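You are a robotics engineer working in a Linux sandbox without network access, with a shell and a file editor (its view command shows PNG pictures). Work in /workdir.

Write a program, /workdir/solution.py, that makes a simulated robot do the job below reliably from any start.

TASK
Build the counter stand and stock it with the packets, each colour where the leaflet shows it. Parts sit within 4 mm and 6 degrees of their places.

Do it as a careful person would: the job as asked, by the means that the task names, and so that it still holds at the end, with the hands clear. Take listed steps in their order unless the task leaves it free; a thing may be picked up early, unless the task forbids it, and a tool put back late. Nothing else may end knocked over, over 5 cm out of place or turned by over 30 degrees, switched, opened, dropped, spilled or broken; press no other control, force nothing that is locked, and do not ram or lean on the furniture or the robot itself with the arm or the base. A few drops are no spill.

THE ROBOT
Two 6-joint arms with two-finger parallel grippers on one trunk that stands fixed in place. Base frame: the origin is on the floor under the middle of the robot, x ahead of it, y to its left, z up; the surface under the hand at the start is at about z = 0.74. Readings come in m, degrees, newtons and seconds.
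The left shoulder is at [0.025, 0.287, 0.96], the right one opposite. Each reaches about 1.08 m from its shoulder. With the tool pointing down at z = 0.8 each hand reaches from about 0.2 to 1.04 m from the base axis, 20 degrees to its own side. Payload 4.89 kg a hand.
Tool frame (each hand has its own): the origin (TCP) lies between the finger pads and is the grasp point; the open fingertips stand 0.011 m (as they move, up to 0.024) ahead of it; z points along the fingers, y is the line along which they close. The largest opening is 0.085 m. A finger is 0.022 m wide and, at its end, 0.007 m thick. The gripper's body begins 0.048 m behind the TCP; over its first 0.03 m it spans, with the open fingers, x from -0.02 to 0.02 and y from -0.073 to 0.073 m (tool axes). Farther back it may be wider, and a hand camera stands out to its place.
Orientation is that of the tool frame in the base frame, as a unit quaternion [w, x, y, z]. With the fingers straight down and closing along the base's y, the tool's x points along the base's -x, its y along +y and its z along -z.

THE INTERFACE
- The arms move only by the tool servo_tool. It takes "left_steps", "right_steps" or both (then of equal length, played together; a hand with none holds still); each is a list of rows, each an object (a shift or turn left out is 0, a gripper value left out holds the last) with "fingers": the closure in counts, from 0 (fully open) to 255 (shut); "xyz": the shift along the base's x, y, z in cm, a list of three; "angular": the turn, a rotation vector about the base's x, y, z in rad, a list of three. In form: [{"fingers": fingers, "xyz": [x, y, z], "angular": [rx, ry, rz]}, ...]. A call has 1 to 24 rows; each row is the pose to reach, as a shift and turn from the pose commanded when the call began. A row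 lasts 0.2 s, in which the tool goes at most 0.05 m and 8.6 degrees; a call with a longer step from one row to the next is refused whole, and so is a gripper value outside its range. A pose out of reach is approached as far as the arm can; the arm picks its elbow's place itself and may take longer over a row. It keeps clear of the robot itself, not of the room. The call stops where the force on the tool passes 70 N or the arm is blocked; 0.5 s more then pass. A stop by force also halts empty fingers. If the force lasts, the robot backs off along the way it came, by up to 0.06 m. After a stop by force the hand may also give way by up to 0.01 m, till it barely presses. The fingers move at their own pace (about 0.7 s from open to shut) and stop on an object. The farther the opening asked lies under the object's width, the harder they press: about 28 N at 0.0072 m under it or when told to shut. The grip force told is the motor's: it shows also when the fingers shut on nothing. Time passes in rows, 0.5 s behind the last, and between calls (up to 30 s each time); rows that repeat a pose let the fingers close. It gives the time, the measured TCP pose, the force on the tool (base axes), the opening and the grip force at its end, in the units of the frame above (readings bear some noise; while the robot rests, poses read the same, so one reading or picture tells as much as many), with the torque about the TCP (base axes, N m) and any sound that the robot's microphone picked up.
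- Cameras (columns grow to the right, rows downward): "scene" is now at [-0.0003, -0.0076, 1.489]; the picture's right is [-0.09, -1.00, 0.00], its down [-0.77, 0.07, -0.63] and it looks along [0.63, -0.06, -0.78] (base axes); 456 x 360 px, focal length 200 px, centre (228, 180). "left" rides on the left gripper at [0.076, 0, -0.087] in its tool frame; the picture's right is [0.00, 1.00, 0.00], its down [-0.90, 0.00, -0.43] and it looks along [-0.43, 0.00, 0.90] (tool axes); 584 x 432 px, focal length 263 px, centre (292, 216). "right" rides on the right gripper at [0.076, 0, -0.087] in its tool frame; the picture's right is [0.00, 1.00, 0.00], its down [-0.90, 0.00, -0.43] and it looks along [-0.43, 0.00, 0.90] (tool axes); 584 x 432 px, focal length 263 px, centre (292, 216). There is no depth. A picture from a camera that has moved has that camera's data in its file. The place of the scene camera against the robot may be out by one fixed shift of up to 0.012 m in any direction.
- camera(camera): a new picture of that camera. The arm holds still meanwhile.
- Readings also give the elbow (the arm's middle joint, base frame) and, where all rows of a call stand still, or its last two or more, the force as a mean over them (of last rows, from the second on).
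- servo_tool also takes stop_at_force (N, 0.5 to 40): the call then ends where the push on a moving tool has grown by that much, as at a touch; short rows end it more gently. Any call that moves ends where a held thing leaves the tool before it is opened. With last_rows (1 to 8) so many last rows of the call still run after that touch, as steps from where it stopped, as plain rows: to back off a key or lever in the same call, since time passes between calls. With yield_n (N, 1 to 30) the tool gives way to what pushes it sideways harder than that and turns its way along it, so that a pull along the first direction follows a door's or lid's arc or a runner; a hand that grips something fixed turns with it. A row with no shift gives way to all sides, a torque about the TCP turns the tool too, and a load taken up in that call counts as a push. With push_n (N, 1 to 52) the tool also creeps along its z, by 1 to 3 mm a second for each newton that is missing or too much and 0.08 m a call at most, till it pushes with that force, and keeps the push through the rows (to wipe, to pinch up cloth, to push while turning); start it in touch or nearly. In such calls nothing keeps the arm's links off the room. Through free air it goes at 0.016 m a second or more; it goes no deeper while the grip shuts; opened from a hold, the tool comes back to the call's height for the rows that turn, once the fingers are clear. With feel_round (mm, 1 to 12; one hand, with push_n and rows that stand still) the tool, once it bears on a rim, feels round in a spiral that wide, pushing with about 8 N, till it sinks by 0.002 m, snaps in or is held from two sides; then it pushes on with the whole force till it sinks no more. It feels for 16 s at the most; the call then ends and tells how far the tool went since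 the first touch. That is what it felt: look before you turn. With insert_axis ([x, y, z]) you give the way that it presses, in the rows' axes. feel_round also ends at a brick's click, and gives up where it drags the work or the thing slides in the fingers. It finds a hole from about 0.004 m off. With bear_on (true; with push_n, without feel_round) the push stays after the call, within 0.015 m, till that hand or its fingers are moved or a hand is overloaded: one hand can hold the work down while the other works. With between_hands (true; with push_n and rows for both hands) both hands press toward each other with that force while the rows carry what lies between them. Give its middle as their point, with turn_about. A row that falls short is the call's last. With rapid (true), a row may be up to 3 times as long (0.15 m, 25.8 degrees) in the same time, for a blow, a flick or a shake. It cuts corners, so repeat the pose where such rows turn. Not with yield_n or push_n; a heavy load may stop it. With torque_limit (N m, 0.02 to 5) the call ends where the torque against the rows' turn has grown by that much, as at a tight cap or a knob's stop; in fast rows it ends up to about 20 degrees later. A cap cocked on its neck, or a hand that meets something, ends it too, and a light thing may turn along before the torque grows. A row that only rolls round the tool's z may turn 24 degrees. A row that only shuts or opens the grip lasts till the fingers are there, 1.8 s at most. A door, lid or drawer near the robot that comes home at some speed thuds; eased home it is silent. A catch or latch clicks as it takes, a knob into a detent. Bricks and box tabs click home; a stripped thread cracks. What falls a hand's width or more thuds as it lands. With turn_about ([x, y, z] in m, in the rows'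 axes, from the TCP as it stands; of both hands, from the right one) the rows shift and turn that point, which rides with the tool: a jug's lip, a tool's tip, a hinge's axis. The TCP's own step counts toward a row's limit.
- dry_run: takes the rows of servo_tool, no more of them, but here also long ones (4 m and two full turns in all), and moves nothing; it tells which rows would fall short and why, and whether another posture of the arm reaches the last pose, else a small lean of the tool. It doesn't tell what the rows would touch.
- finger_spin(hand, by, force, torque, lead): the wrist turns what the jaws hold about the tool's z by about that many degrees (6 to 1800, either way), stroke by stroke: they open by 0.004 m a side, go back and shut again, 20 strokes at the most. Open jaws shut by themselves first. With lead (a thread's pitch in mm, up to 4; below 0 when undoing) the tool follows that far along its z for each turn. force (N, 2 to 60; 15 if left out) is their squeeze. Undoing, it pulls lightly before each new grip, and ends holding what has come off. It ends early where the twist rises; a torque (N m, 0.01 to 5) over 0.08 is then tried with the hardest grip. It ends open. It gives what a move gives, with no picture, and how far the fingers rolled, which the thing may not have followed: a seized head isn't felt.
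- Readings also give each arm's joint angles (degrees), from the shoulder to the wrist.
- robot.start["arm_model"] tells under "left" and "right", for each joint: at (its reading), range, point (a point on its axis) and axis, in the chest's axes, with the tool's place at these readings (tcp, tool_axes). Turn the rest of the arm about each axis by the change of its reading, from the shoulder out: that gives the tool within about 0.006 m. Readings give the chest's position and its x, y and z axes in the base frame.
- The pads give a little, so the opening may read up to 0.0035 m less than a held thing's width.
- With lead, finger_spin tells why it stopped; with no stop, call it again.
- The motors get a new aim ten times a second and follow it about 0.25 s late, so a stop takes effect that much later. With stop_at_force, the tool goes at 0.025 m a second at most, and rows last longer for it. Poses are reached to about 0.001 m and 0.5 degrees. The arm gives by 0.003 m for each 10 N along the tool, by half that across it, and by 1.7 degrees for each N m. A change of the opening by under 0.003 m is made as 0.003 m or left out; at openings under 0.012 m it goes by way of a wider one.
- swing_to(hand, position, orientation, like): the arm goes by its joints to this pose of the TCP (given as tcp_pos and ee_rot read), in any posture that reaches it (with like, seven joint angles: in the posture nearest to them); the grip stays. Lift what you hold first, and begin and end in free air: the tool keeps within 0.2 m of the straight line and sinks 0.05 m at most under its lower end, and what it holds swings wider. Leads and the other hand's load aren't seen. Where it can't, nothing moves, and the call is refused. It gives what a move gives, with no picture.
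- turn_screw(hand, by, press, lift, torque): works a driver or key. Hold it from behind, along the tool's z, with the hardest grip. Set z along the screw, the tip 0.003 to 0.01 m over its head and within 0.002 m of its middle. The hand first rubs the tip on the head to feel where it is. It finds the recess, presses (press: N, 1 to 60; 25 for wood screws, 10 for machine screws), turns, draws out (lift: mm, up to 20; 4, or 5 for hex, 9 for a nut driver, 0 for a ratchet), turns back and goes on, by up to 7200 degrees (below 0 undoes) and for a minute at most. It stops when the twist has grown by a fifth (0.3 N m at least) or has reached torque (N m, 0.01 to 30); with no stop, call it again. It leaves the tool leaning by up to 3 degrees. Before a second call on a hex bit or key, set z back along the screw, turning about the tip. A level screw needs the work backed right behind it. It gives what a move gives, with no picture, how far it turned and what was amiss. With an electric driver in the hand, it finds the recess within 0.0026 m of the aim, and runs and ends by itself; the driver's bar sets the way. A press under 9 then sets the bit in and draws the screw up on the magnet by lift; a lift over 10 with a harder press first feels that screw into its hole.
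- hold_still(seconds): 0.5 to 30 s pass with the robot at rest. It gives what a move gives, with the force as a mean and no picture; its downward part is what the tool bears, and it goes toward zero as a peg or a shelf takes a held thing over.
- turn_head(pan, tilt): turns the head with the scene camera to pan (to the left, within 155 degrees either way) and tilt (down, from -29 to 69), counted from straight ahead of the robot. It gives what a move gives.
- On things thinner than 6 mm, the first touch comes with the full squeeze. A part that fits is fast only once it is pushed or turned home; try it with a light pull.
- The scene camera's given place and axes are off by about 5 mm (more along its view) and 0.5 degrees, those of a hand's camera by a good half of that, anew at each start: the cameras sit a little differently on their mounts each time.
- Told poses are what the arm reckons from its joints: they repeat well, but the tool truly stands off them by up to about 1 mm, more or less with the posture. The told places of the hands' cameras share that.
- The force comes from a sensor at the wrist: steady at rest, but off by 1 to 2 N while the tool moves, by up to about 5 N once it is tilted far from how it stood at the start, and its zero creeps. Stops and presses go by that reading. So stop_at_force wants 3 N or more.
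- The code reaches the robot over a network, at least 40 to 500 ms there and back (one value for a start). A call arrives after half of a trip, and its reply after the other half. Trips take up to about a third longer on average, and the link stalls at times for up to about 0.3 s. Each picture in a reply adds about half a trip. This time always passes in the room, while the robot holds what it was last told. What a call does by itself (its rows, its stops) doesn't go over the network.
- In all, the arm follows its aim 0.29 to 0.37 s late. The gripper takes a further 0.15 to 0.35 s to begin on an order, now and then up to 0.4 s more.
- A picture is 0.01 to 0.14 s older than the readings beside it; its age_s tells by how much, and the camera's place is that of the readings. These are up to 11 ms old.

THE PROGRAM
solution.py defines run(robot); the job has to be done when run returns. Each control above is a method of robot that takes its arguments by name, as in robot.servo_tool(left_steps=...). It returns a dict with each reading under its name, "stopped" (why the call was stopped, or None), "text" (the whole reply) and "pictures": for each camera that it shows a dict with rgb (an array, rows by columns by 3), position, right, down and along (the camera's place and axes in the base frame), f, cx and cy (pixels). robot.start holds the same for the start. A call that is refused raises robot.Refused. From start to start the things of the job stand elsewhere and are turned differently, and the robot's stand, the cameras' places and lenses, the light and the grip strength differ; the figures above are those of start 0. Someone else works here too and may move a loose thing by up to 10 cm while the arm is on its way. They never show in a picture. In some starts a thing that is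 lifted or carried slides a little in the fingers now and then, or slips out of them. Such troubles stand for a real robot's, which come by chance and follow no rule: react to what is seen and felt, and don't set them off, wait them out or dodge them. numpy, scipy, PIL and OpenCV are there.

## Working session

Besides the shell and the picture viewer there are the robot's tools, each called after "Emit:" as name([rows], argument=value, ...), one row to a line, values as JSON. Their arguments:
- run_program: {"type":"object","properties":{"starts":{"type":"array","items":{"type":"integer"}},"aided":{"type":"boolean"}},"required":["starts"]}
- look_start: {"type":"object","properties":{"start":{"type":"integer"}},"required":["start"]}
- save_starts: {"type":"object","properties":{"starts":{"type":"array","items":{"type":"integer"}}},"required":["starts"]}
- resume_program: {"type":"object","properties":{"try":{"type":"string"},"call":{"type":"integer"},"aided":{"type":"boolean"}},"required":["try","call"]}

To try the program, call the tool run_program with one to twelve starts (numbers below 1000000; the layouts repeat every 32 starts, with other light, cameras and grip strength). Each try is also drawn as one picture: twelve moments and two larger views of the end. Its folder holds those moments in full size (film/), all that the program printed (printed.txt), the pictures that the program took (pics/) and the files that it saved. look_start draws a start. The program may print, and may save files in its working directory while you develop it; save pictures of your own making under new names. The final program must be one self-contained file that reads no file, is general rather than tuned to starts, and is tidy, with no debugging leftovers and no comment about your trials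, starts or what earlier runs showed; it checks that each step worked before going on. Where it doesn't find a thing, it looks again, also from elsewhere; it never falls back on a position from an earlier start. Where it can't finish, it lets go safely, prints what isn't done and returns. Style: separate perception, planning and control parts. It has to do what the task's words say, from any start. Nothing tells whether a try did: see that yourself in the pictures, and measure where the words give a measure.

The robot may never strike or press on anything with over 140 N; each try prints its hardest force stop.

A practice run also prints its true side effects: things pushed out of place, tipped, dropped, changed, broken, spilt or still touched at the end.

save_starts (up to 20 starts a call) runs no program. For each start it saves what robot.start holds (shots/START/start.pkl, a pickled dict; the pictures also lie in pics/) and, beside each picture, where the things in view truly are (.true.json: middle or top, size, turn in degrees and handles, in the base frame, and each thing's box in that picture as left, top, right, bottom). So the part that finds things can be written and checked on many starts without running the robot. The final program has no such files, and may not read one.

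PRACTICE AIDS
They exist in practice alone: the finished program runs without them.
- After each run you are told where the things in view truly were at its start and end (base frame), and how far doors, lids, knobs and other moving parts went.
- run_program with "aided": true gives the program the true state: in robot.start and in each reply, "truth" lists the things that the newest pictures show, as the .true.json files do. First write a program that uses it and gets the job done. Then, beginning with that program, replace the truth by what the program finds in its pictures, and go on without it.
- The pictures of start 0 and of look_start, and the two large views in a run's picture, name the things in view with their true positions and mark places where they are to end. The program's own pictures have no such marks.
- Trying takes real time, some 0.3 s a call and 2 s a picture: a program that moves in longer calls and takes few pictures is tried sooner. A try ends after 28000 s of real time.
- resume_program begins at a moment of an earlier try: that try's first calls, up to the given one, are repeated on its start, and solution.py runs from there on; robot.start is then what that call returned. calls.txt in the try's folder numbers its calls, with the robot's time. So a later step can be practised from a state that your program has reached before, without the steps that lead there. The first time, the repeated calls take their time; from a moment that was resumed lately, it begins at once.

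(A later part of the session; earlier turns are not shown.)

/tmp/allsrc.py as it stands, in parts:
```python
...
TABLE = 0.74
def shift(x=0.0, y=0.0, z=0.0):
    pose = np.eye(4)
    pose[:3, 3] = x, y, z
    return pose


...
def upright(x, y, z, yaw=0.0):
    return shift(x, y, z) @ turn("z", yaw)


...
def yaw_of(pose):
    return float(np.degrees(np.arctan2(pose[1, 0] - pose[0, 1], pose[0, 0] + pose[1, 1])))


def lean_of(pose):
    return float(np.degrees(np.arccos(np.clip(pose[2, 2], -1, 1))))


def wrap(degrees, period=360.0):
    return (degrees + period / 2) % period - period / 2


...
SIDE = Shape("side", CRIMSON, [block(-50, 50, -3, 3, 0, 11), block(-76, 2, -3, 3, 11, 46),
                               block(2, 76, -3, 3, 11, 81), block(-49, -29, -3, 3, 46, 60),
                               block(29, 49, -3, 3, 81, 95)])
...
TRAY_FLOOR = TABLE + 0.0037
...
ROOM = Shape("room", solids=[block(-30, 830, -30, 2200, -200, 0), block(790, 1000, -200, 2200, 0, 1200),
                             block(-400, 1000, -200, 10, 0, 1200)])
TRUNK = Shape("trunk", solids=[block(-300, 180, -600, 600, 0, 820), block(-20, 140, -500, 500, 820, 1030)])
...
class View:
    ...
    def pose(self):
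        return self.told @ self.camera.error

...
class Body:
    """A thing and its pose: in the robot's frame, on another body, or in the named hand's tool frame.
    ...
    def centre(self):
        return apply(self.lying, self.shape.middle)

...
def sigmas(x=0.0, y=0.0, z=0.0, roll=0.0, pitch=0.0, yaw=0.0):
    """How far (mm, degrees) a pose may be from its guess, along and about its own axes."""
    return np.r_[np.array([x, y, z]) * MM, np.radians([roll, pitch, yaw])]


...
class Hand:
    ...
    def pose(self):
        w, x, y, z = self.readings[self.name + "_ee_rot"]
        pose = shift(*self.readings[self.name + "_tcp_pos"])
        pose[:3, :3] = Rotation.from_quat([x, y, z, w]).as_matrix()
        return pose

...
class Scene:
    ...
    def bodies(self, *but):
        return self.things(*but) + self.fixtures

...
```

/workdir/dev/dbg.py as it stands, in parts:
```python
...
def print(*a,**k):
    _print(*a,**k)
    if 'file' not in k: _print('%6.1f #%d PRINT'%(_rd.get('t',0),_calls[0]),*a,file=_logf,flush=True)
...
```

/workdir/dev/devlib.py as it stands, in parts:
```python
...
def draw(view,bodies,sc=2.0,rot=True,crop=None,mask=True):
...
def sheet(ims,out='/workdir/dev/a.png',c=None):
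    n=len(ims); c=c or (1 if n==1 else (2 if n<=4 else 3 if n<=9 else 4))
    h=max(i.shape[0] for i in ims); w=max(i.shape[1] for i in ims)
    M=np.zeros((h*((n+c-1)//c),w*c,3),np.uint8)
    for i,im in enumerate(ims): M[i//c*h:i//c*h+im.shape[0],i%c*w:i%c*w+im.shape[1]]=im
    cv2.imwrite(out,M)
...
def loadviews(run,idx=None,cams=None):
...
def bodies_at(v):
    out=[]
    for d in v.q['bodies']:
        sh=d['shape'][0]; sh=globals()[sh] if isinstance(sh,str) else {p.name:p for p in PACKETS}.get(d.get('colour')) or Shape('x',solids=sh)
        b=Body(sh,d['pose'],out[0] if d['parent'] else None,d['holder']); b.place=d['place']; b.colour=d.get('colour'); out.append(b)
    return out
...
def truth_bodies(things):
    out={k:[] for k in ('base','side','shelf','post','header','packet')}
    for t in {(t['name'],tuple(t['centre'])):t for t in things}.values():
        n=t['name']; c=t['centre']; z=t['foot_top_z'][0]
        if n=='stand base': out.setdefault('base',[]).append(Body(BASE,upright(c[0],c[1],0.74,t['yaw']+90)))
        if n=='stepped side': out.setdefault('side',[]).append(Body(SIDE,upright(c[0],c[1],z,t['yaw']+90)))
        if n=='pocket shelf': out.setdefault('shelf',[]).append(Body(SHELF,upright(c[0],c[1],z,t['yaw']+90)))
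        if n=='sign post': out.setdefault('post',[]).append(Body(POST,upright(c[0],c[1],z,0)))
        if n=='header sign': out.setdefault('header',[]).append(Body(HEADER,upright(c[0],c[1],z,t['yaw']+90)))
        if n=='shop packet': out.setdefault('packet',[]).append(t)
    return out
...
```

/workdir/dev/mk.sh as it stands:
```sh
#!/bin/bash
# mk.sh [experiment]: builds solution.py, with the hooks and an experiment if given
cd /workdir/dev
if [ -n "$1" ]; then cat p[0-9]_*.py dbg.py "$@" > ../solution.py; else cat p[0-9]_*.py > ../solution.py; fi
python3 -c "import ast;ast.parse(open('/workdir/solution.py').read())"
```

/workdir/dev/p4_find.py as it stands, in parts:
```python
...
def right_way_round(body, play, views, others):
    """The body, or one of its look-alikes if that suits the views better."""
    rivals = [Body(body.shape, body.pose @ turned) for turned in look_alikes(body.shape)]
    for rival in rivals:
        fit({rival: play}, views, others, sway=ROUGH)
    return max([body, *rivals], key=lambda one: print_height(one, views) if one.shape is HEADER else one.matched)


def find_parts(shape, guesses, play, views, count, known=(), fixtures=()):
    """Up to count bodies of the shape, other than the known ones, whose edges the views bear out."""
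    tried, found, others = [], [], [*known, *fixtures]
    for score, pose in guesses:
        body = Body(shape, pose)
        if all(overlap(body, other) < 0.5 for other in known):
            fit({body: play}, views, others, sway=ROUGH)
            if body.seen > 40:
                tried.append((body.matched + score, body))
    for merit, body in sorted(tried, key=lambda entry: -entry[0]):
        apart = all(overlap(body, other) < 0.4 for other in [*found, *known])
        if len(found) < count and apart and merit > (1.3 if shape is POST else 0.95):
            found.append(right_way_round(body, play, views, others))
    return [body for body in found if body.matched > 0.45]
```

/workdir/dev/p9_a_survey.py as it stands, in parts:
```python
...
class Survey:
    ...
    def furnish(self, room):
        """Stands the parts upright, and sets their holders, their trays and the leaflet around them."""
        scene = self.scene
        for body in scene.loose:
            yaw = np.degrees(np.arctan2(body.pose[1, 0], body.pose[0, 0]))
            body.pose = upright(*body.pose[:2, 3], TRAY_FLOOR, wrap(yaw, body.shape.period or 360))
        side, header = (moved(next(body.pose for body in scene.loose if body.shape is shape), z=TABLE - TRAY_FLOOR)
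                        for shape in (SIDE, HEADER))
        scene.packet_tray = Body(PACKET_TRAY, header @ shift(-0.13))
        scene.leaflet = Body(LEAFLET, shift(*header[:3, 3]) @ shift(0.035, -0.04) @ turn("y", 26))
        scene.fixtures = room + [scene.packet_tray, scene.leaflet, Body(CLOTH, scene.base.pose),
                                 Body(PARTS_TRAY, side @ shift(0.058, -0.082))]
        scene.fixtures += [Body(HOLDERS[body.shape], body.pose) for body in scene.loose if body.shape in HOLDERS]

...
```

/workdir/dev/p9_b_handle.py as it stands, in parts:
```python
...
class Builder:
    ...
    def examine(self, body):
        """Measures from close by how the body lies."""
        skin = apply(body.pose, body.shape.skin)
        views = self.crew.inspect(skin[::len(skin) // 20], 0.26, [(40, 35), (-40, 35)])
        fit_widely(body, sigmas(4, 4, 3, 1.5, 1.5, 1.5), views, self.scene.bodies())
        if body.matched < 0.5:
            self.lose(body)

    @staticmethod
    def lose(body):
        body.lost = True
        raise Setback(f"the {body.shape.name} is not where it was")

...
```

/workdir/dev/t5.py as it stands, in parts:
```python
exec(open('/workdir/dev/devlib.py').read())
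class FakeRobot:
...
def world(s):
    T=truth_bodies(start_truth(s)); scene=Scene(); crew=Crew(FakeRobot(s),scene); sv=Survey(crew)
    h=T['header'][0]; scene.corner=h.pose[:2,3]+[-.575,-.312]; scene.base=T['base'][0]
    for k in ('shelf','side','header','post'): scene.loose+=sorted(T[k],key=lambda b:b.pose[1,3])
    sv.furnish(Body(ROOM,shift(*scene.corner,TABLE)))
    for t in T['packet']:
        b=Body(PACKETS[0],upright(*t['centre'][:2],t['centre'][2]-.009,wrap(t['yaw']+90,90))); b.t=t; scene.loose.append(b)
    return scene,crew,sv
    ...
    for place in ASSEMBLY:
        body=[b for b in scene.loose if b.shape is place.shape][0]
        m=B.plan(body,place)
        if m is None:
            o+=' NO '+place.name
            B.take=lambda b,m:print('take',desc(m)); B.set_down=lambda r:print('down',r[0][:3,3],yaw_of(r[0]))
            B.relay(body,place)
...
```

```bash
cd /workdir/dev; python3 - <<'EOF'
def sub(f,a,b):
    s=open(f).read(); assert s.count(a)==1,(f,a,s.count(a)); open(f,'w').write(s.replace(a,b))
sub('p4_find.py','if body.matched > 0.45]','if body.matched > 0.35]')
sub('p9_a_survey.py','upright(*body.pose[:2, 3], TRAY_FLOOR, wrap(','upright(*body.centre[:2], TRAY_FLOOR, wrap(')
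sub('p9_b_handle.py','''        if body.matched < 0.5:
            self.lose(body)

    @staticmethod''','''        if body.matched < 0.5:
            self.lose(body)
        if lean_of(body.pose) > 20:
            body.pose = right_way_round(body, sigmas(4, 4, 4, 1, 1, 1), views, self.scene.bodies(body)).pose

    @staticmethod''')
sub('devlib.py',"z=t['foot_top_z'][0]","z=t.get('foot_top_z',[0.744])[0]")
sub('t5.py',"sv.furnish(Body(ROOM,shift(*scene.corner,TABLE)))","sv.furnish([Body(ROOM,shift(*scene.corner,TABLE)),Body(TRUNK,shift())])")
sub('t5.py',"B.set_down=lambda r:print('down',r[0][:3,3],yaw_of(r[0]))","B.set_down=lambda r:print('down',r[:3,3],yaw_of(r),lean_of(r))")
sub('t5.py',"        body=[b for b in scene.loose if b.shape is place.shape][0]\n","        bs=[b for b in scene.loose if b.shape is place.shape]\n        if not bs: continue\n        body=bs[0]\n")
EOF
(python3 t5.py 0 2 4 6 8 10 > /tmp/a.txt 2>&1 & python3 t5.py 1 3 5 7 9 11 > /tmp/b.txt 2>&1; wait); cat /tmp/a.txt /tmp/b.txt | cut -c1-260
```

```text
0 0.2 0.4  | R h0 t0 c0 | R h0 t0 c24 | L h-90 t25 c105 | R h0 t0 c24 | R h0 t0 c0 | R h0 t0 c0 | R h0 t12 c32 | R h0 t0 c44
2 0.2 0.2  | R h0 t0 c0 | R h0 t0 c24 | R h0 t0 c18 | R h0 t0 c24 | R h0 t0 c0 | R h0 t0 c0 | R h0 t12 c32 | R h0 t0 c44
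4 0.1 0.2  | R h0 t0 c24 | R h0 t0 c24 | L h0 t0 c0 | R h0 t0 c24 | R h0 t0 c18 | R h0 t0 c0 | R h0 t12 c32 | R h0 t0 c44
6 0.1 0.2  | R h0 t0 c0 | R h0 t0 c24 | R h0 t0 c0 | R h0 t0 c18 | R h0 t0 c24 | R h0 t0 c0 | R h0 t12 c32 | R h0 t0 c44
take R h90 t15 c15
down [0.52 0.03 0.74] 0.0 0.0
8 0.5 0.4  NO header | L h0 t0 c0 | R h0 t25 c69 | R h0 t12 c32 | R h0 t12 c32 | R h-90 t12 c92 | R h0 t0 c0 | R h0 t12 c32 | R h0 t0 c44
10 0.0 0.5  | R h0 t12 c38 | R h90 t0 c60 | R h0 t0 c0 | R h0 t0 c18 | L h0 t0 c0 | R h0 t0 c0 | R h0 t12 c32 | R h0 t0 c44 | R h0 t0 c20
1 0.1 0.2  | R h0 t0 c0 | R h0 t0 c24 | R h0 t0 c0 | R h0 t0 c24 | R h0 t0 c0 | R h0 t0 c0 | R h0 t12 c32 | R h0 t0 c44
3 0.1 0.2  | R h0 t12 c32 | R h0 t0 c24 | R h0 t0 c18 | R h0 t0 c24 | R h0 t0 c0 | R h0 t0 c0 | R h0 t12 c32 | R h0 t0 c44
5 0.1 0.4  | R h180 t25 c45 | R h0 t12 c56 | R h0 t0 c0 | R h0 t0 c24 | L h0 t0 c18 | R h0 t0 c0 | R h0 t12 c32 | R h0 t0 c44
7 0.1 0.5  | R h180 t12 c32 | R h0 t0 c24 | R h0 t0 c0 | R h0 t0 c24 | R h0 t12 c56 | R h0 t0 c0 | R h0 t12 c32 | R h0 t0 c44
9 0.1 0.2  | R h0 t0 c24 | R h0 t0 c24 | R h0 t0 c0 | R h0 t0 c24 | R h0 t0 c0 | R h0 t0 c0 | R h0 t12 c32 | R h0 t0 c44
11 0.1 0.6  | NONE green packet at the back left {'name': 'shop packet', 'centre': [0.55, -0.418, 0.753], 'size': [0.058, 0.06, 0.017], 'yaw': 96.0, 'tilt': 2, 'foot_top_z': [0.743, 0.763], 'box': [305, 89, 357, 145]} | R h0 t0 c24 | R h0 t0 c18 | R h0 t0 c18 
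```

```bash
cd /workdir/dev; ./mk.sh e0.py
```

```text
(no output)
```

Emit:
run_program(starts=[74,75,76,77,78,79,80,81], aided=true)

```text
start 74: the program ran to its end; ended at 930 s after 548 calls; force stops 0; side effects: none; picture: runs/018_start74/film.png
truly, at the start (base frame, m): stand base middle [0.605, -0.065, 0.761], turned -90.0 degrees; stepped side middle [0.588, 0.391, 0.791], turned -90.0 degrees; pocket shelf middle [0.649, 0.268, 0.751], turned 0.0 degrees; sign post middle [0.738, 0.392, 0.81], turned -90.0 degrees; stepped side middle [0.589, 0.351, 0.791], turned -90.0 degrees; pocket shelf middle [0.649, 0.165, 0.751], turned 0.0 degrees; sign post middle [0.739, 0.352, 0.81], turned -90.0 degrees; header sign middle [0.755, -0.365, 0.774], turned -90.0 degrees; shop packet middle [0.414, -0.424, 0.749], turned -34.0 degrees; shop packet middle [0.677, -0.266, 0.753], turned 176.0 degrees; shop packet middle [0.515, -0.365, 0.753], turned -85.0 degrees; shop packet middle [0.597, -0.449, 0.753], turned -95.0 degrees; shop packet middle [0.403, -0.313, 0.749], turned 119.0 degrees; shop packet middle [0.597, -0.364, 0.753], turned -85.0 degrees; shop packet middle [0.679, -0.449, 0.753], turned -95.0 degrees; shop packet middle [0.597, -0.279, 0.753], turned -90.0 degrees
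truly, at the end (base frame, m): stand base middle [0.605, -0.065, 0.761], turned -90.0 degrees; stepped side middle [0.629, 0.052, 0.79], turned -90.0 degrees; pocket shelf middle [0.668, -0.066, 0.831], turned -90.0 degrees; sign post middle [0.725, 0.02, 0.82], turned -91.0 degrees; stepped side middle [0.628, -0.182, 0.79], turned -90.0 degrees; pocket shelf middle [0.589, -0.066, 0.796], turned 90.0 degrees; sign post middle [0.725, -0.15, 0.82], turned -60.0 degrees; header sign middle [0.725, -0.064, 0.899], turned -90.0 degrees; shop packet middle [0.51, 0.005, 0.763], turned 3.0 degrees; shop packet middle [0.51, -0.064, 0.763], turned -90.0 degrees; shop packet middle [0.589, -0.069, 0.802], turned -90.0 degrees; shop packet middle [0.59, -0.133, 0.802], turned -90.0 degrees; shop packet middle [0.403, -0.313, 0.749], turned 119.0 degrees; shop packet middle [0.667, -0.066, 0.837], turned -91.0 degrees; shop packet middle [0.668, 0.008, 0.837], turned -88.0 degrees; shop packet middle [0.591, 0.0, 0.802], turned -90.0 degrees
white packet at the middle left: the white packet is not where it was
white packet at the middle left: the fingers can't get at the white packet
green packet at the front centre: the fingers met something at the green packet
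pink packet at the front right: no clear way for the left hand
pink packet at the front right: no clear way for the left hand
pink packet at the front right: no clear way for the left hand
pink packet at the front right: no clear way for the left hand
pink packet at the front right: no clear way for the left hand
pink packet at the front right: no clear way for the left hand
pink packet at the front right: no clear way for the left hand
pink packet at the front right: no clear way for the left hand
pink packet at the front right: no clear way for the left hand
Not done: pink packet at the front right

start 75: the program ran to its end; ended at 954 s after 529 calls; force stops 0; side effects: none; picture: runs/018_start75/film.png
truly, at the start (base frame, m): stand base middle [0.655, -0.215, 0.761], turned -90.0 degrees; stepped side middle [0.621, 0.226, 0.791], turned -91.0 degrees; pocket shelf middle [0.66, 0.116, 0.751], turned 173.0 degrees; sign post middle [0.77, 0.222, 0.81], turned -91.0 degrees; stepped side middle [0.62, 0.186, 0.791], turned -91.0 degrees; pocket shelf middle [0.675, -0.002, 0.751], turned -1.0 degrees; sign post middle [0.769, 0.182, 0.81], turned -91.0 degrees; header sign middle [0.805, -0.515, 0.774], turned -90.0 degrees; shop packet middle [0.55, -0.418, 0.753], turned 96.0 degrees; shop packet middle [0.729, -0.429, 0.753], turned -90.0 degrees; shop packet middle [0.555, -0.604, 0.753], turned -137.0 degrees; shop packet middle [0.647, -0.599, 0.753], turned -95.0 degrees; shop packet middle [0.423, -0.497, 0.749], turned -169.0 degrees; shop packet middle [0.647, -0.514, 0.753], turned -85.0 degrees; shop packet middle [0.729, -0.599, 0.753], turned -95.0 degrees; shop packet middle [0.647, -0.429, 0.753], turned -90.0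 degrees
truly, at the end (base frame, m): stand base middle [0.655, -0.215, 0.761], turned -90.0 degrees; stepped side middle [0.677, -0.098, 0.79], turned -90.0 degrees; pocket shelf middle [0.716, -0.215, 0.831], turned 90.0 degrees; sign post middle [0.775, -0.129, 0.82], turned -91.0 degrees; stepped side middle [0.678, -0.332, 0.79], turned -90.0 degrees; pocket shelf middle [0.638, -0.215, 0.796], turned -90.0 degrees; sign post middle [0.775, -0.299, 0.82], turned -91.0 degrees; header sign middle [0.774, -0.214, 0.899], turned -90.0 degrees; shop packet middle [0.548, -0.415, 0.753], turned 89.0 degrees; shop packet middle [0.716, -0.283, 0.837], turned -90.0 degrees; shop packet middle [0.56, -0.147, 0.763], turned 179.0 degrees; shop packet middle [0.639, -0.283, 0.802], turned -91.0 degrees; shop packet middle [0.641, -0.216, 0.802], turned -180.0 degrees; shop packet middle [0.717, -0.213, 0.837], turned -90.0 degrees; shop packet middle [0.559, -0.211, 0.763], turned -90.0 degrees; shop packet middle [0.639, -0.142, 0.802], turned -91.0 degrees
green packet at the back right: the green packet is not where it was
white packet at the middle left: the white packet is not where it was
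pink packet at the front right: the fingers missed the pink packet
pink packet at the front right: the fingers met something at the pink packet
pink packet at the front right: the fingers can't get at the pink packet
pink packet at the front right: the fingers can't get at the pink packet
pink packet at the front right: the fingers can't get at the pink packet
pink packet at the front right: the fingers can't get at the pink packet
pink packet at the front right: the fingers can't get at the pink packet
pink packet at the front right: the fingers can't get at the pink packet
pink packet at the front right: the fingers can't get at the pink packet
Not done: pink packet at the front right

start 76: the program ran to its end; ended at 829 s after 465 calls; force stops 0; side effects: none; picture: runs/018_start76/film.png
truly, at the start (base frame, m): stand base middle [0.758, -0.059, 0.761], turned -92.0 degrees; stepped side middle [0.733, 0.392, 0.791], turned -91.0 degrees; pocket shelf middle [0.791, 0.267, 0.751], turned -1.0 degrees; sign post middle [0.883, 0.39, 0.81], turned -91.0 degrees; stepped side middle [0.732, 0.352, 0.791], turned -91.0 degrees; pocket shelf middle [0.789, 0.164, 0.751], turned -1.0 degrees; sign post middle [0.882, 0.35, 0.81], turned -91.0 degrees; header sign middle [0.905, -0.365, 0.774], turned -90.0 degrees; shop packet middle [0.5, -0.436, 0.749], turned -156.0 degrees; shop packet middle [0.829, -0.28, 0.753], turned -90.0 degrees; shop packet middle [0.665, -0.365, 0.753], turned -85.0 degrees; shop packet middle [0.747, -0.45, 0.753], turned -95.0 degrees; shop packet middle [0.665, -0.28, 0.753], turned -90.0 degrees; shop packet middle [0.747, -0.365, 0.753], turned -85.0 degrees; shop packet middle [0.829, -0.45,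 0.753], turned -95.0 degrees; shop packet middle [0.747, -0.28, 0.753], turned -90.0 degrees
truly, at the end (base frame, m): stand base middle [0.758, -0.059, 0.761], turned -92.0 degrees; stepped side middle [0.784, 0.058, 0.79], turned -92.0 degrees; pocket shelf middle [0.819, -0.06, 0.831], turned 88.0 degrees; sign post middle [0.88, 0.023, 0.82], turned -93.0 degrees; stepped side middle [0.777, -0.176, 0.79], turned -92.0 degrees; pocket shelf middle [0.742, -0.058, 0.796], turned 88.0 degrees; sign post middle [0.876, -0.148, 0.821], turned -124.0 degrees; header sign middle [0.878, -0.063, 0.899], turned -92.0 degrees; shop packet middle [0.742, -0.055, 0.802], turned 179.0 degrees; shop packet middle [0.817, -0.126, 0.837], turned -91.0 degrees; shop packet middle [0.662, -0.124, 0.763], turned -91.0 degrees; shop packet middle [0.741, -0.126, 0.802], turned -92.0 degrees; shop packet middle [0.666, 0.015, 0.763], turned -91.0 degrees; shop packet middle [0.745, 0.014, 0.802], turned -93.0 degrees; shop packet middle [0.664, -0.054, 0.763], turned -92.0 degrees; shop packet middle [0.82, -0.058, 0.837], turned -91.0 degrees
white packet at the back centre: the white packet is not where it was
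white packet at the back centre: the fingers can't get at the white packet
white packet at the back centre: the white packet is not where it was
The stand is built and stocked.

start 77: the program ran to its end; ended at 1174 s after 656 calls; force stops 0; side effects: none; picture: runs/018_start77/film.png
truly, at the start (base frame, m): stand base middle [0.662, -0.12, 0.761], turned -92.0 degrees; stepped side middle [0.61, 0.337, 0.791], turned -90.0 degrees; pocket shelf middle [0.67, 0.213, 0.751], turned 0.0 degrees; sign post middle [0.76, 0.337, 0.81], turned -90.0 degrees; stepped side middle [0.61, 0.297, 0.791], turned -90.0 degrees; pocket shelf middle [0.67, 0.11, 0.751], turned 0.0 degrees; sign post middle [0.76, 0.297, 0.81], turned -90.0 degrees; header sign middle [0.805, -0.415, 0.774], turned -90.0 degrees; shop packet middle [0.439, -0.333, 0.749], turned -64.0 degrees; shop packet middle [0.729, -0.317, 0.753], turned 114.0 degrees; shop packet middle [0.479, -0.526, 0.749], turned -5.0 degrees; shop packet middle [0.647, -0.5, 0.753], turned -95.0 degrees; shop packet middle [0.565, -0.33, 0.753], turned -90.0 degrees; shop packet middle [0.647, -0.415, 0.753], turned -85.0 degrees; shop packet middle [0.729, -0.5, 0.753], turned -95.0 degrees; shop packet middle [0.647, -0.33, 0.753], turned -90.0 degrees
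truly, at the end (base frame, m): stand base middle [0.662, -0.12, 0.761], turned -92.0 degrees; stepped side middle [0.682, -0.238, 0.79], turned -92.0 degrees; pocket shelf middle [0.725, -0.122, 0.831], turned 88.0 degrees; sign post middle [0.785, -0.039, 0.82], turned -92.0 degrees; stepped side middle [0.69, -0.004, 0.79], turned -92.0 degrees; pocket shelf middle [0.647, -0.119, 0.796], turned 88.0 degrees; sign post middle [0.779, -0.209, 0.82], turned -62.0 degrees; header sign middle [0.782, -0.123, 0.899], turned -92.0 degrees; shop packet middle [0.563, -0.184, 0.763], turned -92.0 degrees; shop packet middle [0.72, -0.191, 0.837], turned 179.0 degrees; shop packet middle [0.645, -0.118, 0.802], turned -2.0 degrees; shop packet middle [0.642, -0.185, 0.802], turned -92.0 degrees; shop packet middle [0.57, -0.046, 0.763], turned -92.0 degrees; shop packet middle [0.728, -0.124, 0.837], turned -96.0 degrees; shop packet middle [0.568, -0.119, 0.763], turned -91.0 degrees; shop packet middle [0.648, -0.046, 0.802], turned -91.0 degrees
right side: the side is not where it was
right side: the side is not where it was
white packet at the back centre: the white packet is not where it was
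white packet at the back centre: it does not sit right
white packet at the back centre: it met something above its pocket
white packet at the middle right: the white packet is not where it was
white packet at the back centre: the fingers can't get at the white packet
white packet at the back centre: the fingers can't get at the white packet
white packet at the back centre: the white packet is not where it was
white packet at the back centre: the fingers can't get at the white packet
white packet at the back centre: the white packet is not where it was
white packet at the back centre: the white packet is not where it was
Not done: white packet at the back centre

start 78: the program ran to its end; ended at 381 s after 185 calls; force stops 0; side effects: none; picture: runs/018_start78/film.png
truly, at the start (base frame, m): stand base middle [0.655, -0.115, 0.761], turned -90.0 degrees; stepped side middle [0.61, 0.337, 0.791], turned -90.0 degrees; pocket shelf middle [0.67, 0.213, 0.751], turned 0.0 degrees; sign post middle [0.76, 0.337, 0.81], turned -90.0 degrees; stepped side middle [0.61, 0.297, 0.791], turned -90.0 degrees; pocket shelf middle [0.67, 0.11, 0.751], turned 0.0 degrees; sign post middle [0.76, 0.297, 0.81], turned -90.0 degrees; header sign middle [0.805, -0.415, 0.774], turned -90.0 degrees; shop packet middle [0.462, -0.422, 0.749], turned 116.0 degrees; shop packet middle [0.729, -0.33, 0.753], turned -90.0 degrees; shop packet middle [0.565, -0.415, 0.753], turned -85.0 degrees; shop packet middle [0.647, -0.5, 0.753], turned -95.0 degrees; shop packet middle [0.565, -0.33, 0.753], turned -90.0 degrees; shop packet middle [0.647, -0.415, 0.753], turned -85.0 degrees; shop packet middle [0.729, -0.5, 0.753], turned -95.0 degrees; shop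 packet middle [0.647, -0.33, 0.753], turned -90.0 degrees
truly, at the end (base frame, m): stand base middle [0.655, -0.115, 0.761], turned -90.0 degrees; stepped side middle [0.61, 0.337, 0.791], turned -90.0 degrees; pocket shelf middle [0.67, 0.213, 0.751], turned 0.0 degrees; sign post middle [0.76, 0.337, 0.81], turned -90.0 degrees; stepped side middle [0.61, 0.297, 0.791], turned -90.0 degrees; pocket shelf middle [0.67, 0.11, 0.751], turned 0.0 degrees; sign post middle [0.76, 0.297, 0.81], turned -90.0 degrees; header sign middle [0.805, -0.415, 0.774], turned -90.0 degrees; shop packet middle [0.462, -0.422, 0.749], turned 116.0 degrees; shop packet middle [0.729, -0.33, 0.753], turned -90.0 degrees; shop packet middle [0.565, -0.415, 0.753], turned -85.0 degrees; shop packet middle [0.647, -0.5, 0.753], turned -95.0 degrees; shop packet middle [0.565, -0.33, 0.753], turned -90.0 degrees; shop packet middle [0.647, -0.415, 0.753], turned -85.0 degrees; shop packet middle [0.729, -0.5, 0.753], turned -95.0 degrees; shop packet middle [0.647, -0.33, 0.753], turned -90.0 degrees
right side: the side is not where it was
right side: the side is not where it was
right side: the side is not where it was
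right side: the side is not where it was
right side: the side is not where it was
right side: the side is not where it was
right side: the side is not where it was
right side: the side is not where it was
right side: the side is not where it was
Not done: right side, left side, lower shelf, upper shelf, right post, left post, header, packets

start 79: the program ran to its end; ended at 1229 s after 676 calls; force stops 0; side effects: none; picture: runs/018_start79/film.png
truly, at the start (base frame, m): stand base middle [0.663, -0.027, 0.761], turned -90.0 degrees; stepped side middle [0.618, 0.423, 0.791], turned -89.0 degrees; pocket shelf middle [0.679, 0.3, 0.751], turned 1.0 degrees; sign post middle [0.768, 0.425, 0.81], turned -89.0 degrees; stepped side middle [0.618, 0.383, 0.791], turned -89.0 degrees; pocket shelf middle [0.68, 0.197, 0.751], turned 1.0 degrees; sign post middle [0.768, 0.385, 0.81], turned -89.0 degrees; header sign middle [0.805, -0.315, 0.774], turned -90.0 degrees; shop packet middle [0.479, -0.445, 0.751], turned -40.0 degrees; shop packet middle [0.715, -0.22, 0.753], turned 1.0 degrees; shop packet middle [0.382, -0.316, 0.749], turned 132.0 degrees; shop packet middle [0.647, -0.4, 0.753], turned -95.0 degrees; shop packet middle [0.468, -0.22, 0.749], turned -4.0 degrees; shop packet middle [0.647, -0.315, 0.753], turned -85.0 degrees; shop packet middle [0.729, -0.4, 0.753], turned -95.0 degrees; shop packet middle [0.621, -0.229, 0.753], turned -1.0 degrees
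truly, at the end (base frame, m): stand base middle [0.663, -0.027, 0.761], turned -90.0 degrees; stepped side middle [0.686, 0.09, 0.79], turned -89.0 degrees; pocket shelf middle [0.725, -0.027, 0.831], turned 90.0 degrees; sign post middle [0.783, 0.059, 0.82], turned -88.0 degrees; stepped side middle [0.687, -0.144, 0.79], turned -90.0 degrees; pocket shelf middle [0.648, -0.028, 0.796], turned 90.0 degrees; sign post middle [0.784, -0.111, 0.82], turned -59.0 degrees; header sign middle [0.783, -0.026, 0.899], turned -90.0 degrees; shop packet middle [0.65, -0.025, 0.802], turned -3.0 degrees; shop packet middle [0.569, -0.026, 0.763], turned 1.0 degrees; shop packet middle [0.382, -0.316, 0.749], turned 132.0 degrees; shop packet middle [0.727, -0.029, 0.837], turned -94.0 degrees; shop packet middle [0.567, 0.042, 0.763], turned 0.0 degrees; shop packet middle [0.648, 0.043, 0.802], turned -89.0 degrees; shop packet middle [0.725, 0.046, 0.837], turned -91.0 degrees; shop packet middle [0.651, -0.097, 0.802], turned -1.0 degrees
white packet at the back centre: the white packet is not where it was
white packet at the back centre: it does not sit right
white packet at the back centre: it met something above its pocket
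white packet at the middle right: the white packet is not where it was
pink packet at the front left: the pink packet is not where it was
green packet at the front centre: the fingers missed the green packet
green packet at the front centre: the fingers missed the green packet
pink packet at the front right: no clear way for the left hand
pink packet at the front right: no clear way for the left hand
pink packet at the front right: no clear way for the left hand
white packet at the back centre: the fingers can't get at the white packet
white packet at the back centre: the fingers can't get at the white packet
white packet at the back centre: the fingers can't get at the white packet
pink packet at the front right: no clear way for the left hand
pink packet at the front right: no clear way for the left hand
pink packet at the front right: no clear way for the left hand
white packet at the back centre: the fingers can't get at the white packet
white packet at the back centre: the fingers can't get at the white packet
white packet at the back centre: the fingers can't get at the white packet
pink packet at the front right: no clear way for the left hand
pink packet at the front right: no clear way for the left hand
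pink packet at the front right: no clear way for the left hand
Not done: white packet at the back centre, pink packet at the front right

start 80: the program ran to its end; ended at 916 s after 549 calls; force stops 0; side effects: none; picture: runs/018_start80/film.png
truly, at the start (base frame, m): stand base middle [0.605, -0.154, 0.761], turned -90.0 degrees; stepped side middle [0.568, 0.288, 0.791], turned -90.0 degrees; pocket shelf middle [0.627, 0.164, 0.751], turned 0.0 degrees; sign post middle [0.718, 0.287, 0.81], turned -90.0 degrees; stepped side middle [0.568, 0.248, 0.791], turned -90.0 degrees; pocket shelf middle [0.626, 0.061, 0.751], turned 0.0 degrees; sign post middle [0.718, 0.247, 0.81], turned -90.0 degrees; header sign middle [0.755, -0.465, 0.774], turned -90.0 degrees; shop packet middle [0.429, -0.459, 0.75], turned -72.0 degrees; shop packet middle [0.679, -0.379, 0.753], turned -90.0 degrees; shop packet middle [0.597, -0.549, 0.753], turned -95.0 degrees; shop packet middle [0.515, -0.411, 0.753], turned 101.0 degrees; shop packet middle [0.597, -0.464, 0.753], turned -85.0 degrees; shop packet middle [0.679, -0.549, 0.753], turned -95.0 degrees; shop packet middle [0.597, -0.379, 0.753], turned -90.0 degrees; shop packet middle [0.689, -0.475, 0.753], turned 89.0 degrees
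truly, at the end (base frame, m): stand base middle [0.605, -0.155, 0.761], turned -90.0 degrees; stepped side middle [0.628, -0.038, 0.79], turned -90.0 degrees; pocket shelf middle [0.667, -0.154, 0.831], turned -90.0 degrees; sign post middle [0.725, -0.069, 0.82], turned -90.0 degrees; stepped side middle [0.629, -0.272, 0.79], turned -90.0 degrees; pocket shelf middle [0.59, -0.155, 0.796], turned -90.0 degrees; sign post middle [0.725, -0.239, 0.82], turned -120.0 degrees; header sign middle [0.725, -0.153, 0.899], turned -90.0 degrees; shop packet middle [0.59, -0.153, 0.802], turned -87.0 degrees; shop packet middle [0.509, -0.152, 0.763], turned -89.0 degrees; shop packet middle [0.321, -0.54, 0.749], turned -136.0 degrees; shop packet middle [0.588, -0.221, 0.802], turned -89.0 degrees; shop packet middle [0.515, -0.411, 0.753], turned 101.0 degrees; shop packet middle [0.668, -0.157, 0.837], turned -93.0 degrees; shop packet middle [0.667, -0.086, 0.837], turned -90.0 degrees; shop packet middle [0.587, -0.081, 0.802], turned -90.0 degrees
white packet at the middle left: the white packet is not where it was
white packet at the middle right: the white packet is not where it was
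pink packet at the front left: the pink packet is not where it was
pink packet at the front left: the right hand fell short by 118 mm
pink packet at the front left: the fingers can't get at the pink packet
pink packet at the front right: the fingers can't get at the pink packet
pink packet at the front right: the fingers can't get at the pink packet
pink packet at the front right: the fingers can't get at the pink packet
pink packet at the front left: the fingers can't get at the pink packet
pink packet at the front left: the fingers can't get at the pink packet
pink packet at the front left: the fingers can't get at the pink packet
pink packet at the front right: the fingers can't get at the pink packet
pink packet at the front right: the fingers can't get at the pink packet
pink packet at the front right: the fingers can't get at the pink packet
pink packet at the front left: the fingers can't get at the pink packet
pink packet at the front left: the fingers can't get at the pink packet
pink packet at the front left: the fingers can't get at the pink packet
pink packet at the front right: the fingers can't get at the pink packet
pink packet at the front right: the fingers can't get at the pink packet
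pink packet at the front right: the fingers can't get at the pink packet
Not done: pink packet at the front left, pink packet at the front right

start 81: the program ran to its end; ended at 1026 s after 562 calls; force stops 0; side effects: none; picture: runs/018_start81/film.png
truly, at the start (base frame, m): stand base middle [0.714, -0.015, 0.761], turned -90.0 degrees; stepped side middle [0.66, 0.437, 0.791], turned -90.0 degrees; pocket shelf middle [0.72, 0.313, 0.751], turned 0.0 degrees; sign post middle [0.81, 0.437, 0.81], turned -90.0 degrees; stepped side middle [0.66, 0.397, 0.791], turned -90.0 degrees; pocket shelf middle [0.72, 0.21, 0.751], turned 0.0 degrees; sign post middle [0.81, 0.397, 0.81], turned -90.0 degrees; header sign middle [0.855, -0.315, 0.774], turned -90.0 degrees; shop packet middle [0.608, -0.482, 0.75], turned 103.0 degrees; shop packet middle [0.779, -0.229, 0.753], turned -90.0 degrees; shop packet middle [0.454, -0.371, 0.749], turned 69.0 degrees; shop packet middle [0.707, -0.413, 0.753], turned 179.0 degrees; shop packet middle [0.615, -0.229, 0.753], turned -90.0 degrees; shop packet middle [0.697, -0.314, 0.753], turned -85.0 degrees; shop packet middle [0.794, -0.414, 0.753], turned -20.0 degrees; shop packet middle [0.697, -0.229, 0.753], turned -90.0 degrees
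truly, at the end (base frame, m): stand base middle [0.714, -0.015, 0.761], turned -90.0 degrees; stepped side middle [0.738, 0.101, 0.79], turned -90.0 degrees; pocket shelf middle [0.776, -0.016, 0.831], turned -90.0 degrees; sign post middle [0.835, 0.069, 0.82], turned -90.0 degrees; stepped side middle [0.737, -0.133, 0.79], turned -90.0 degrees; pocket shelf middle [0.699, -0.016, 0.796], turned 90.0 degrees; sign post middle [0.833, -0.101, 0.82], turned -120.0 degrees; header sign middle [0.834, -0.017, 0.899], turned -91.0 degrees; shop packet middle [0.622, 0.057, 0.763], turned -179.0 degrees; shop packet middle [0.775, 0.056, 0.837], turned -90.0 degrees; shop packet middle [0.698, -0.017, 0.802], turned 90.0 degrees; shop packet middle [0.699, 0.055, 0.802], turned 91.0 degrees; shop packet middle [0.618, -0.083, 0.763], turned -90.0 degrees; shop packet middle [0.698, -0.086, 0.802], turned -90.0 degrees; shop packet middle [0.774, -0.087, 0.837], turned -2.0 degrees; shop packet middle [0.78, -0.019, 0.837], turned 0.0 degrees
right side: it missed its seat
white packet at the back centre: the white packet is not where it was
white packet at the middle left: the white packet is not where it was
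white packet at the middle left: the fingers missed the white packet
white packet at the middle left: the fingers missed the white packet
white packet at the middle left: the fingers missed the white packet
white packet at the middle left: the white packet slipped out of the right hand
The stand is built and stocked.
```

```bash
cd /workdir/runs; echo "--- survey packets"; for s in 74 76 77 80; do grep -m1 "find white packet" 018_start$s/log.txt | sed -E 's/ yaw [-0-9.]+ lean [0-9.]+//g' | cut -c1-220;  grep -m1 -B3 "white packet is not where" 018_start$s/log.txt | grep find | cut -c1-200; done; echo "--- sides"; for s in 74 75 76 77 78 79 80 81; do grep -E "wide \[[0-9]+, [0-9]+\] [0-9.]+s (side|shelf|post|header)  \(" 018_start$s/log.txt | sed -E 's/.*s (side|shelf|post|header) .*seen ([0-9]+) m (.*)/\1 \2 \3;/' | head -9 | tr '\n' ' '; echo; done; grep -m3 -B2 "side is not where" 018_start78/log.txt | cut -c1-200 | head -8
```

```text
--- survey packets
  43.6 #24    find white packet [0, 1, 2, 3, 4, 5, 6, 7, 8, 9, 10] ['(593.0 -363.0 743.7)', '(593.0 -279.0 743.7)', '(593.0 -277.0 743.7)', '(595.0 -451.0 743.7)', '(595.0 -449.0 743.7)']
 506.7 #293    find white packet [102, 103] []
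  45.1 #24    find white packet [0, 1, 2, 3, 4, 5, 6, 7, 8, 9, 10] ['(743.0 -448.2 743.7)', '(743.0 -446.2 743.7)', '(743.0 -444.2 743.7)', '(743.0 -366.2 743.7)', '(743.0 -364.2 743.7)']
 451.1 #244    find white packet [88, 89] []
  43.4 #24    find white packet [0, 1, 2, 3, 4, 5, 6, 7, 8, 9, 10] ['(644.0 -501.0 743.7)', '(644.0 -499.0 743.7)', '(644.0 -497.0 743.7)', '(644.0 -495.0 743.7)', '(644.0 -417.0 743.7)']
 527.4 #286    find white packet [100, 101] []
  44.1 #24    find white packet [0, 1, 2, 3, 4, 5, 6, 7, 8, 9, 10] ['(595.0 -552.0 743.7)', '(595.0 -550.0 743.7)', '(595.0 -468.0 743.7)', '(595.0 -466.0 743.7)', '(595.0 -384.0 743.7)']
 523.5 #293    find white packet [102, 103] []
--- sides
side 165 0.79; side 207 0.79; shelf 1192 0.84; shelf 1162 0.89; post 152 0.99; post 150 0.92; header 180 0.93; 
side 436 0.91; side 436 0.86; shelf 1194 0.88; shelf 1194 0.88; post 150 0.94; post 150 0.93; header 182 0.94; 
side 404 0.87; side 420 0.90; shelf 1096 0.92; shelf 1096 0.91; post 150 0.97; post 150 0.98; header 182 0.97; 
side 165 0.75; side 293 0.72; side 167 0.70; side 294 0.79; shelf 1092 0.91; shelf 1092 0.92; post 154 0.99; post 150 0.92; header 182 0.91; 
side 161 0.76; side 167 0.79; side 166 0.74; side 301 0.74; side 292 0.85; side 190 0.82; side 299 0.77; side 297 0.77; side 404 0.86; 
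side 190 0.83; side 190 0.87; shelf 1092 0.91; shelf 1092 0.91; post 154 0.98; post 150 0.93; header 182 0.96; 
side 404 0.88; side 436 0.83; shelf 1192 0.84; shelf 1192 0.84; post 150 0.93; post 150 0.96; header 180 0.95; 
side 165 0.81; side 284 0.85; shelf 1092 0.91; shelf 1092 0.92; post 150 0.98; post 150 0.97; header 182 0.94; 
  74.8 #33    fit [13] 0.0s
  74.8 #33        side  (609.2 298.3 744.9 yaw -0.2 lean 1.3) by [ 0.58  0.21 -0.03 -0.03 -0.34 -0.56] seen 189 m 0.44
  74.8 #33   !! take Setback('the side is not where it was')
  74.8 #33   !! fetch Setback('the side is not where it was')
  74.8 #33   !! fill Setback('the side is not where it was')
```

```bash
cd /workdir/dev; cat > t.py <<'EOF'
exec(open('/workdir/dev/devlib.py').read())
V,_=loadviews('018:78',[11,12,13]); B=bodies_at(V[13]); b=min([x for x in B if x.shape is SIDE],key=lambda x:x.pose[1,3])
ims=[draw(v,[b]+[x for x in B if x is not b and x.shape in (SIDE,)],2,crop=(b.centre,130)) for v in V.values()]
sheet(ims,c=3)
EOF
python3 t.py && echo ok; grep -E "wide|TAKE|^ *[0-9.]+ #[0-9]+ +[LR] " ../runs/018_start78/log.txt | sed -n 12,20p | cut -c1-200
```

```text
ok
  38.0 #21   R 14 f 0  (553.4 -179.9 945.5 yaw 30.0 lean 28.1) d [ 0.2  -0.23 -0.16] F [-1.3 -0.1 -0.3] w 85.2 g 0.1
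  41.8 #23   R 14 f 0  (663.0 -148.6 977.9 yaw 105.0 lean 3.2) d [-0.04 -0.31 -0.34] F [-0.1 -0.1 -0.8] w 85.2 g 0.0
  59.3 #25   R 18 f None  (440.2 -484.6 1039.3 yaw -0.2 lean 0.2) d [ 0.2  0.4 -0.7] F [ 0.4  0.8 -1.2] w 85.2 g 0.0
  62.4 #26   L 11 f 0  (639.9 318.9 932.8 yaw 45.1 lean 12.0) d [ 0.37 -0.34  0.09] F [-0.1  0.6 -0.8] w 85.2 g 0.0
  64.9 #28   L 7 f 0  (614.7 294.7 887.3 yaw 14.9 lean 7.9) d [-0.53 -0.44 -0.35] F [0.1 0.3 0.4] w 85.2 g 0.0
  64.9 #29    wide [11, 12] 0.0s side  (608.6 298.1 744.9 yaw 0.3 lean 1.4) by [-0.8   1.29  1.2   1.37  0.4   0.39] seen 161 m 0.76
  64.9 #29 TAKE side 
  68.2 #30   L 11 f None  (440.3 559.8 1039.7 yaw 0.1 lean 0.1) d [ 0.3 -0.2 -0.3] F [ 0.5  0.5 -0.2] w 85.2 g 0.0
  71.5 #31   R 12 f 0  (549.7 -81.3 966.6 yaw 44.3 lean 31.8) d [-0.24  0.34  0.18] F [-0.9 -0.9 -1. ] w 85.2 g 0.0
```

```bash
cd /workdir/dev; wc -l p[0-9]_*.py dbg.py devlib.py; cat mk.sh; ls; ls ../runs | tail -20
```

```text
    92 p1_geometry.py
   254 p2_shapes.py
   352 p3_fit.py
   160 p4_find.py
    95 p4_packets.py
    79 p5_kin.py
   207 p6_plan.py
    96 p7_hand.py
   163 p8_crew.py
   133 p9_a_survey.py
   366 p9_b_handle.py
    89 dbg.py
   100 devlib.py
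  2186 total
#!/bin/bash
# mk.sh [experiment]: builds solution.py, with the hooks and an experiment if given
cd /workdir/dev
if [ -n "$1" ]; then cat p[0-9]_*.py dbg.py "$@" > ../solution.py; else cat p[0-9]_*.py > ../solution.py; fi
python3 -c "import ast;ast.parse(open('/workdir/solution.py').read())"
a.png
am.txt
b.png
cal0.pkl
dbg.py
devlib.py
e0.py
e1.py
e2.py
e20.py
e3.py
e4.py
e5.py
e6.py
explib.py
kin0.py
m0.png
m1.png
mk.sh
old14
p1_geometry.py
p2_shapes.py
p3_fit.py
p4_find.py
p4_packets.py
p5_kin.py
p6_plan.py
p7_hand.py
p8_crew.py
p9_a_survey.py
p9_b_handle.py
t.py
t1.py
t2.py
t3.py
t4.py
t5.py
t6.py
t7.py
tab.py
up.py
014_start65
014_start66
014_start67
014_start68
014_start69
014_start70
014_start71
014_start72
014_start73
015_start72
016_start72
017_start72
018_start74
018_start75
018_start76
018_start77
018_start78
018_start79
018_start80
018_start81
```

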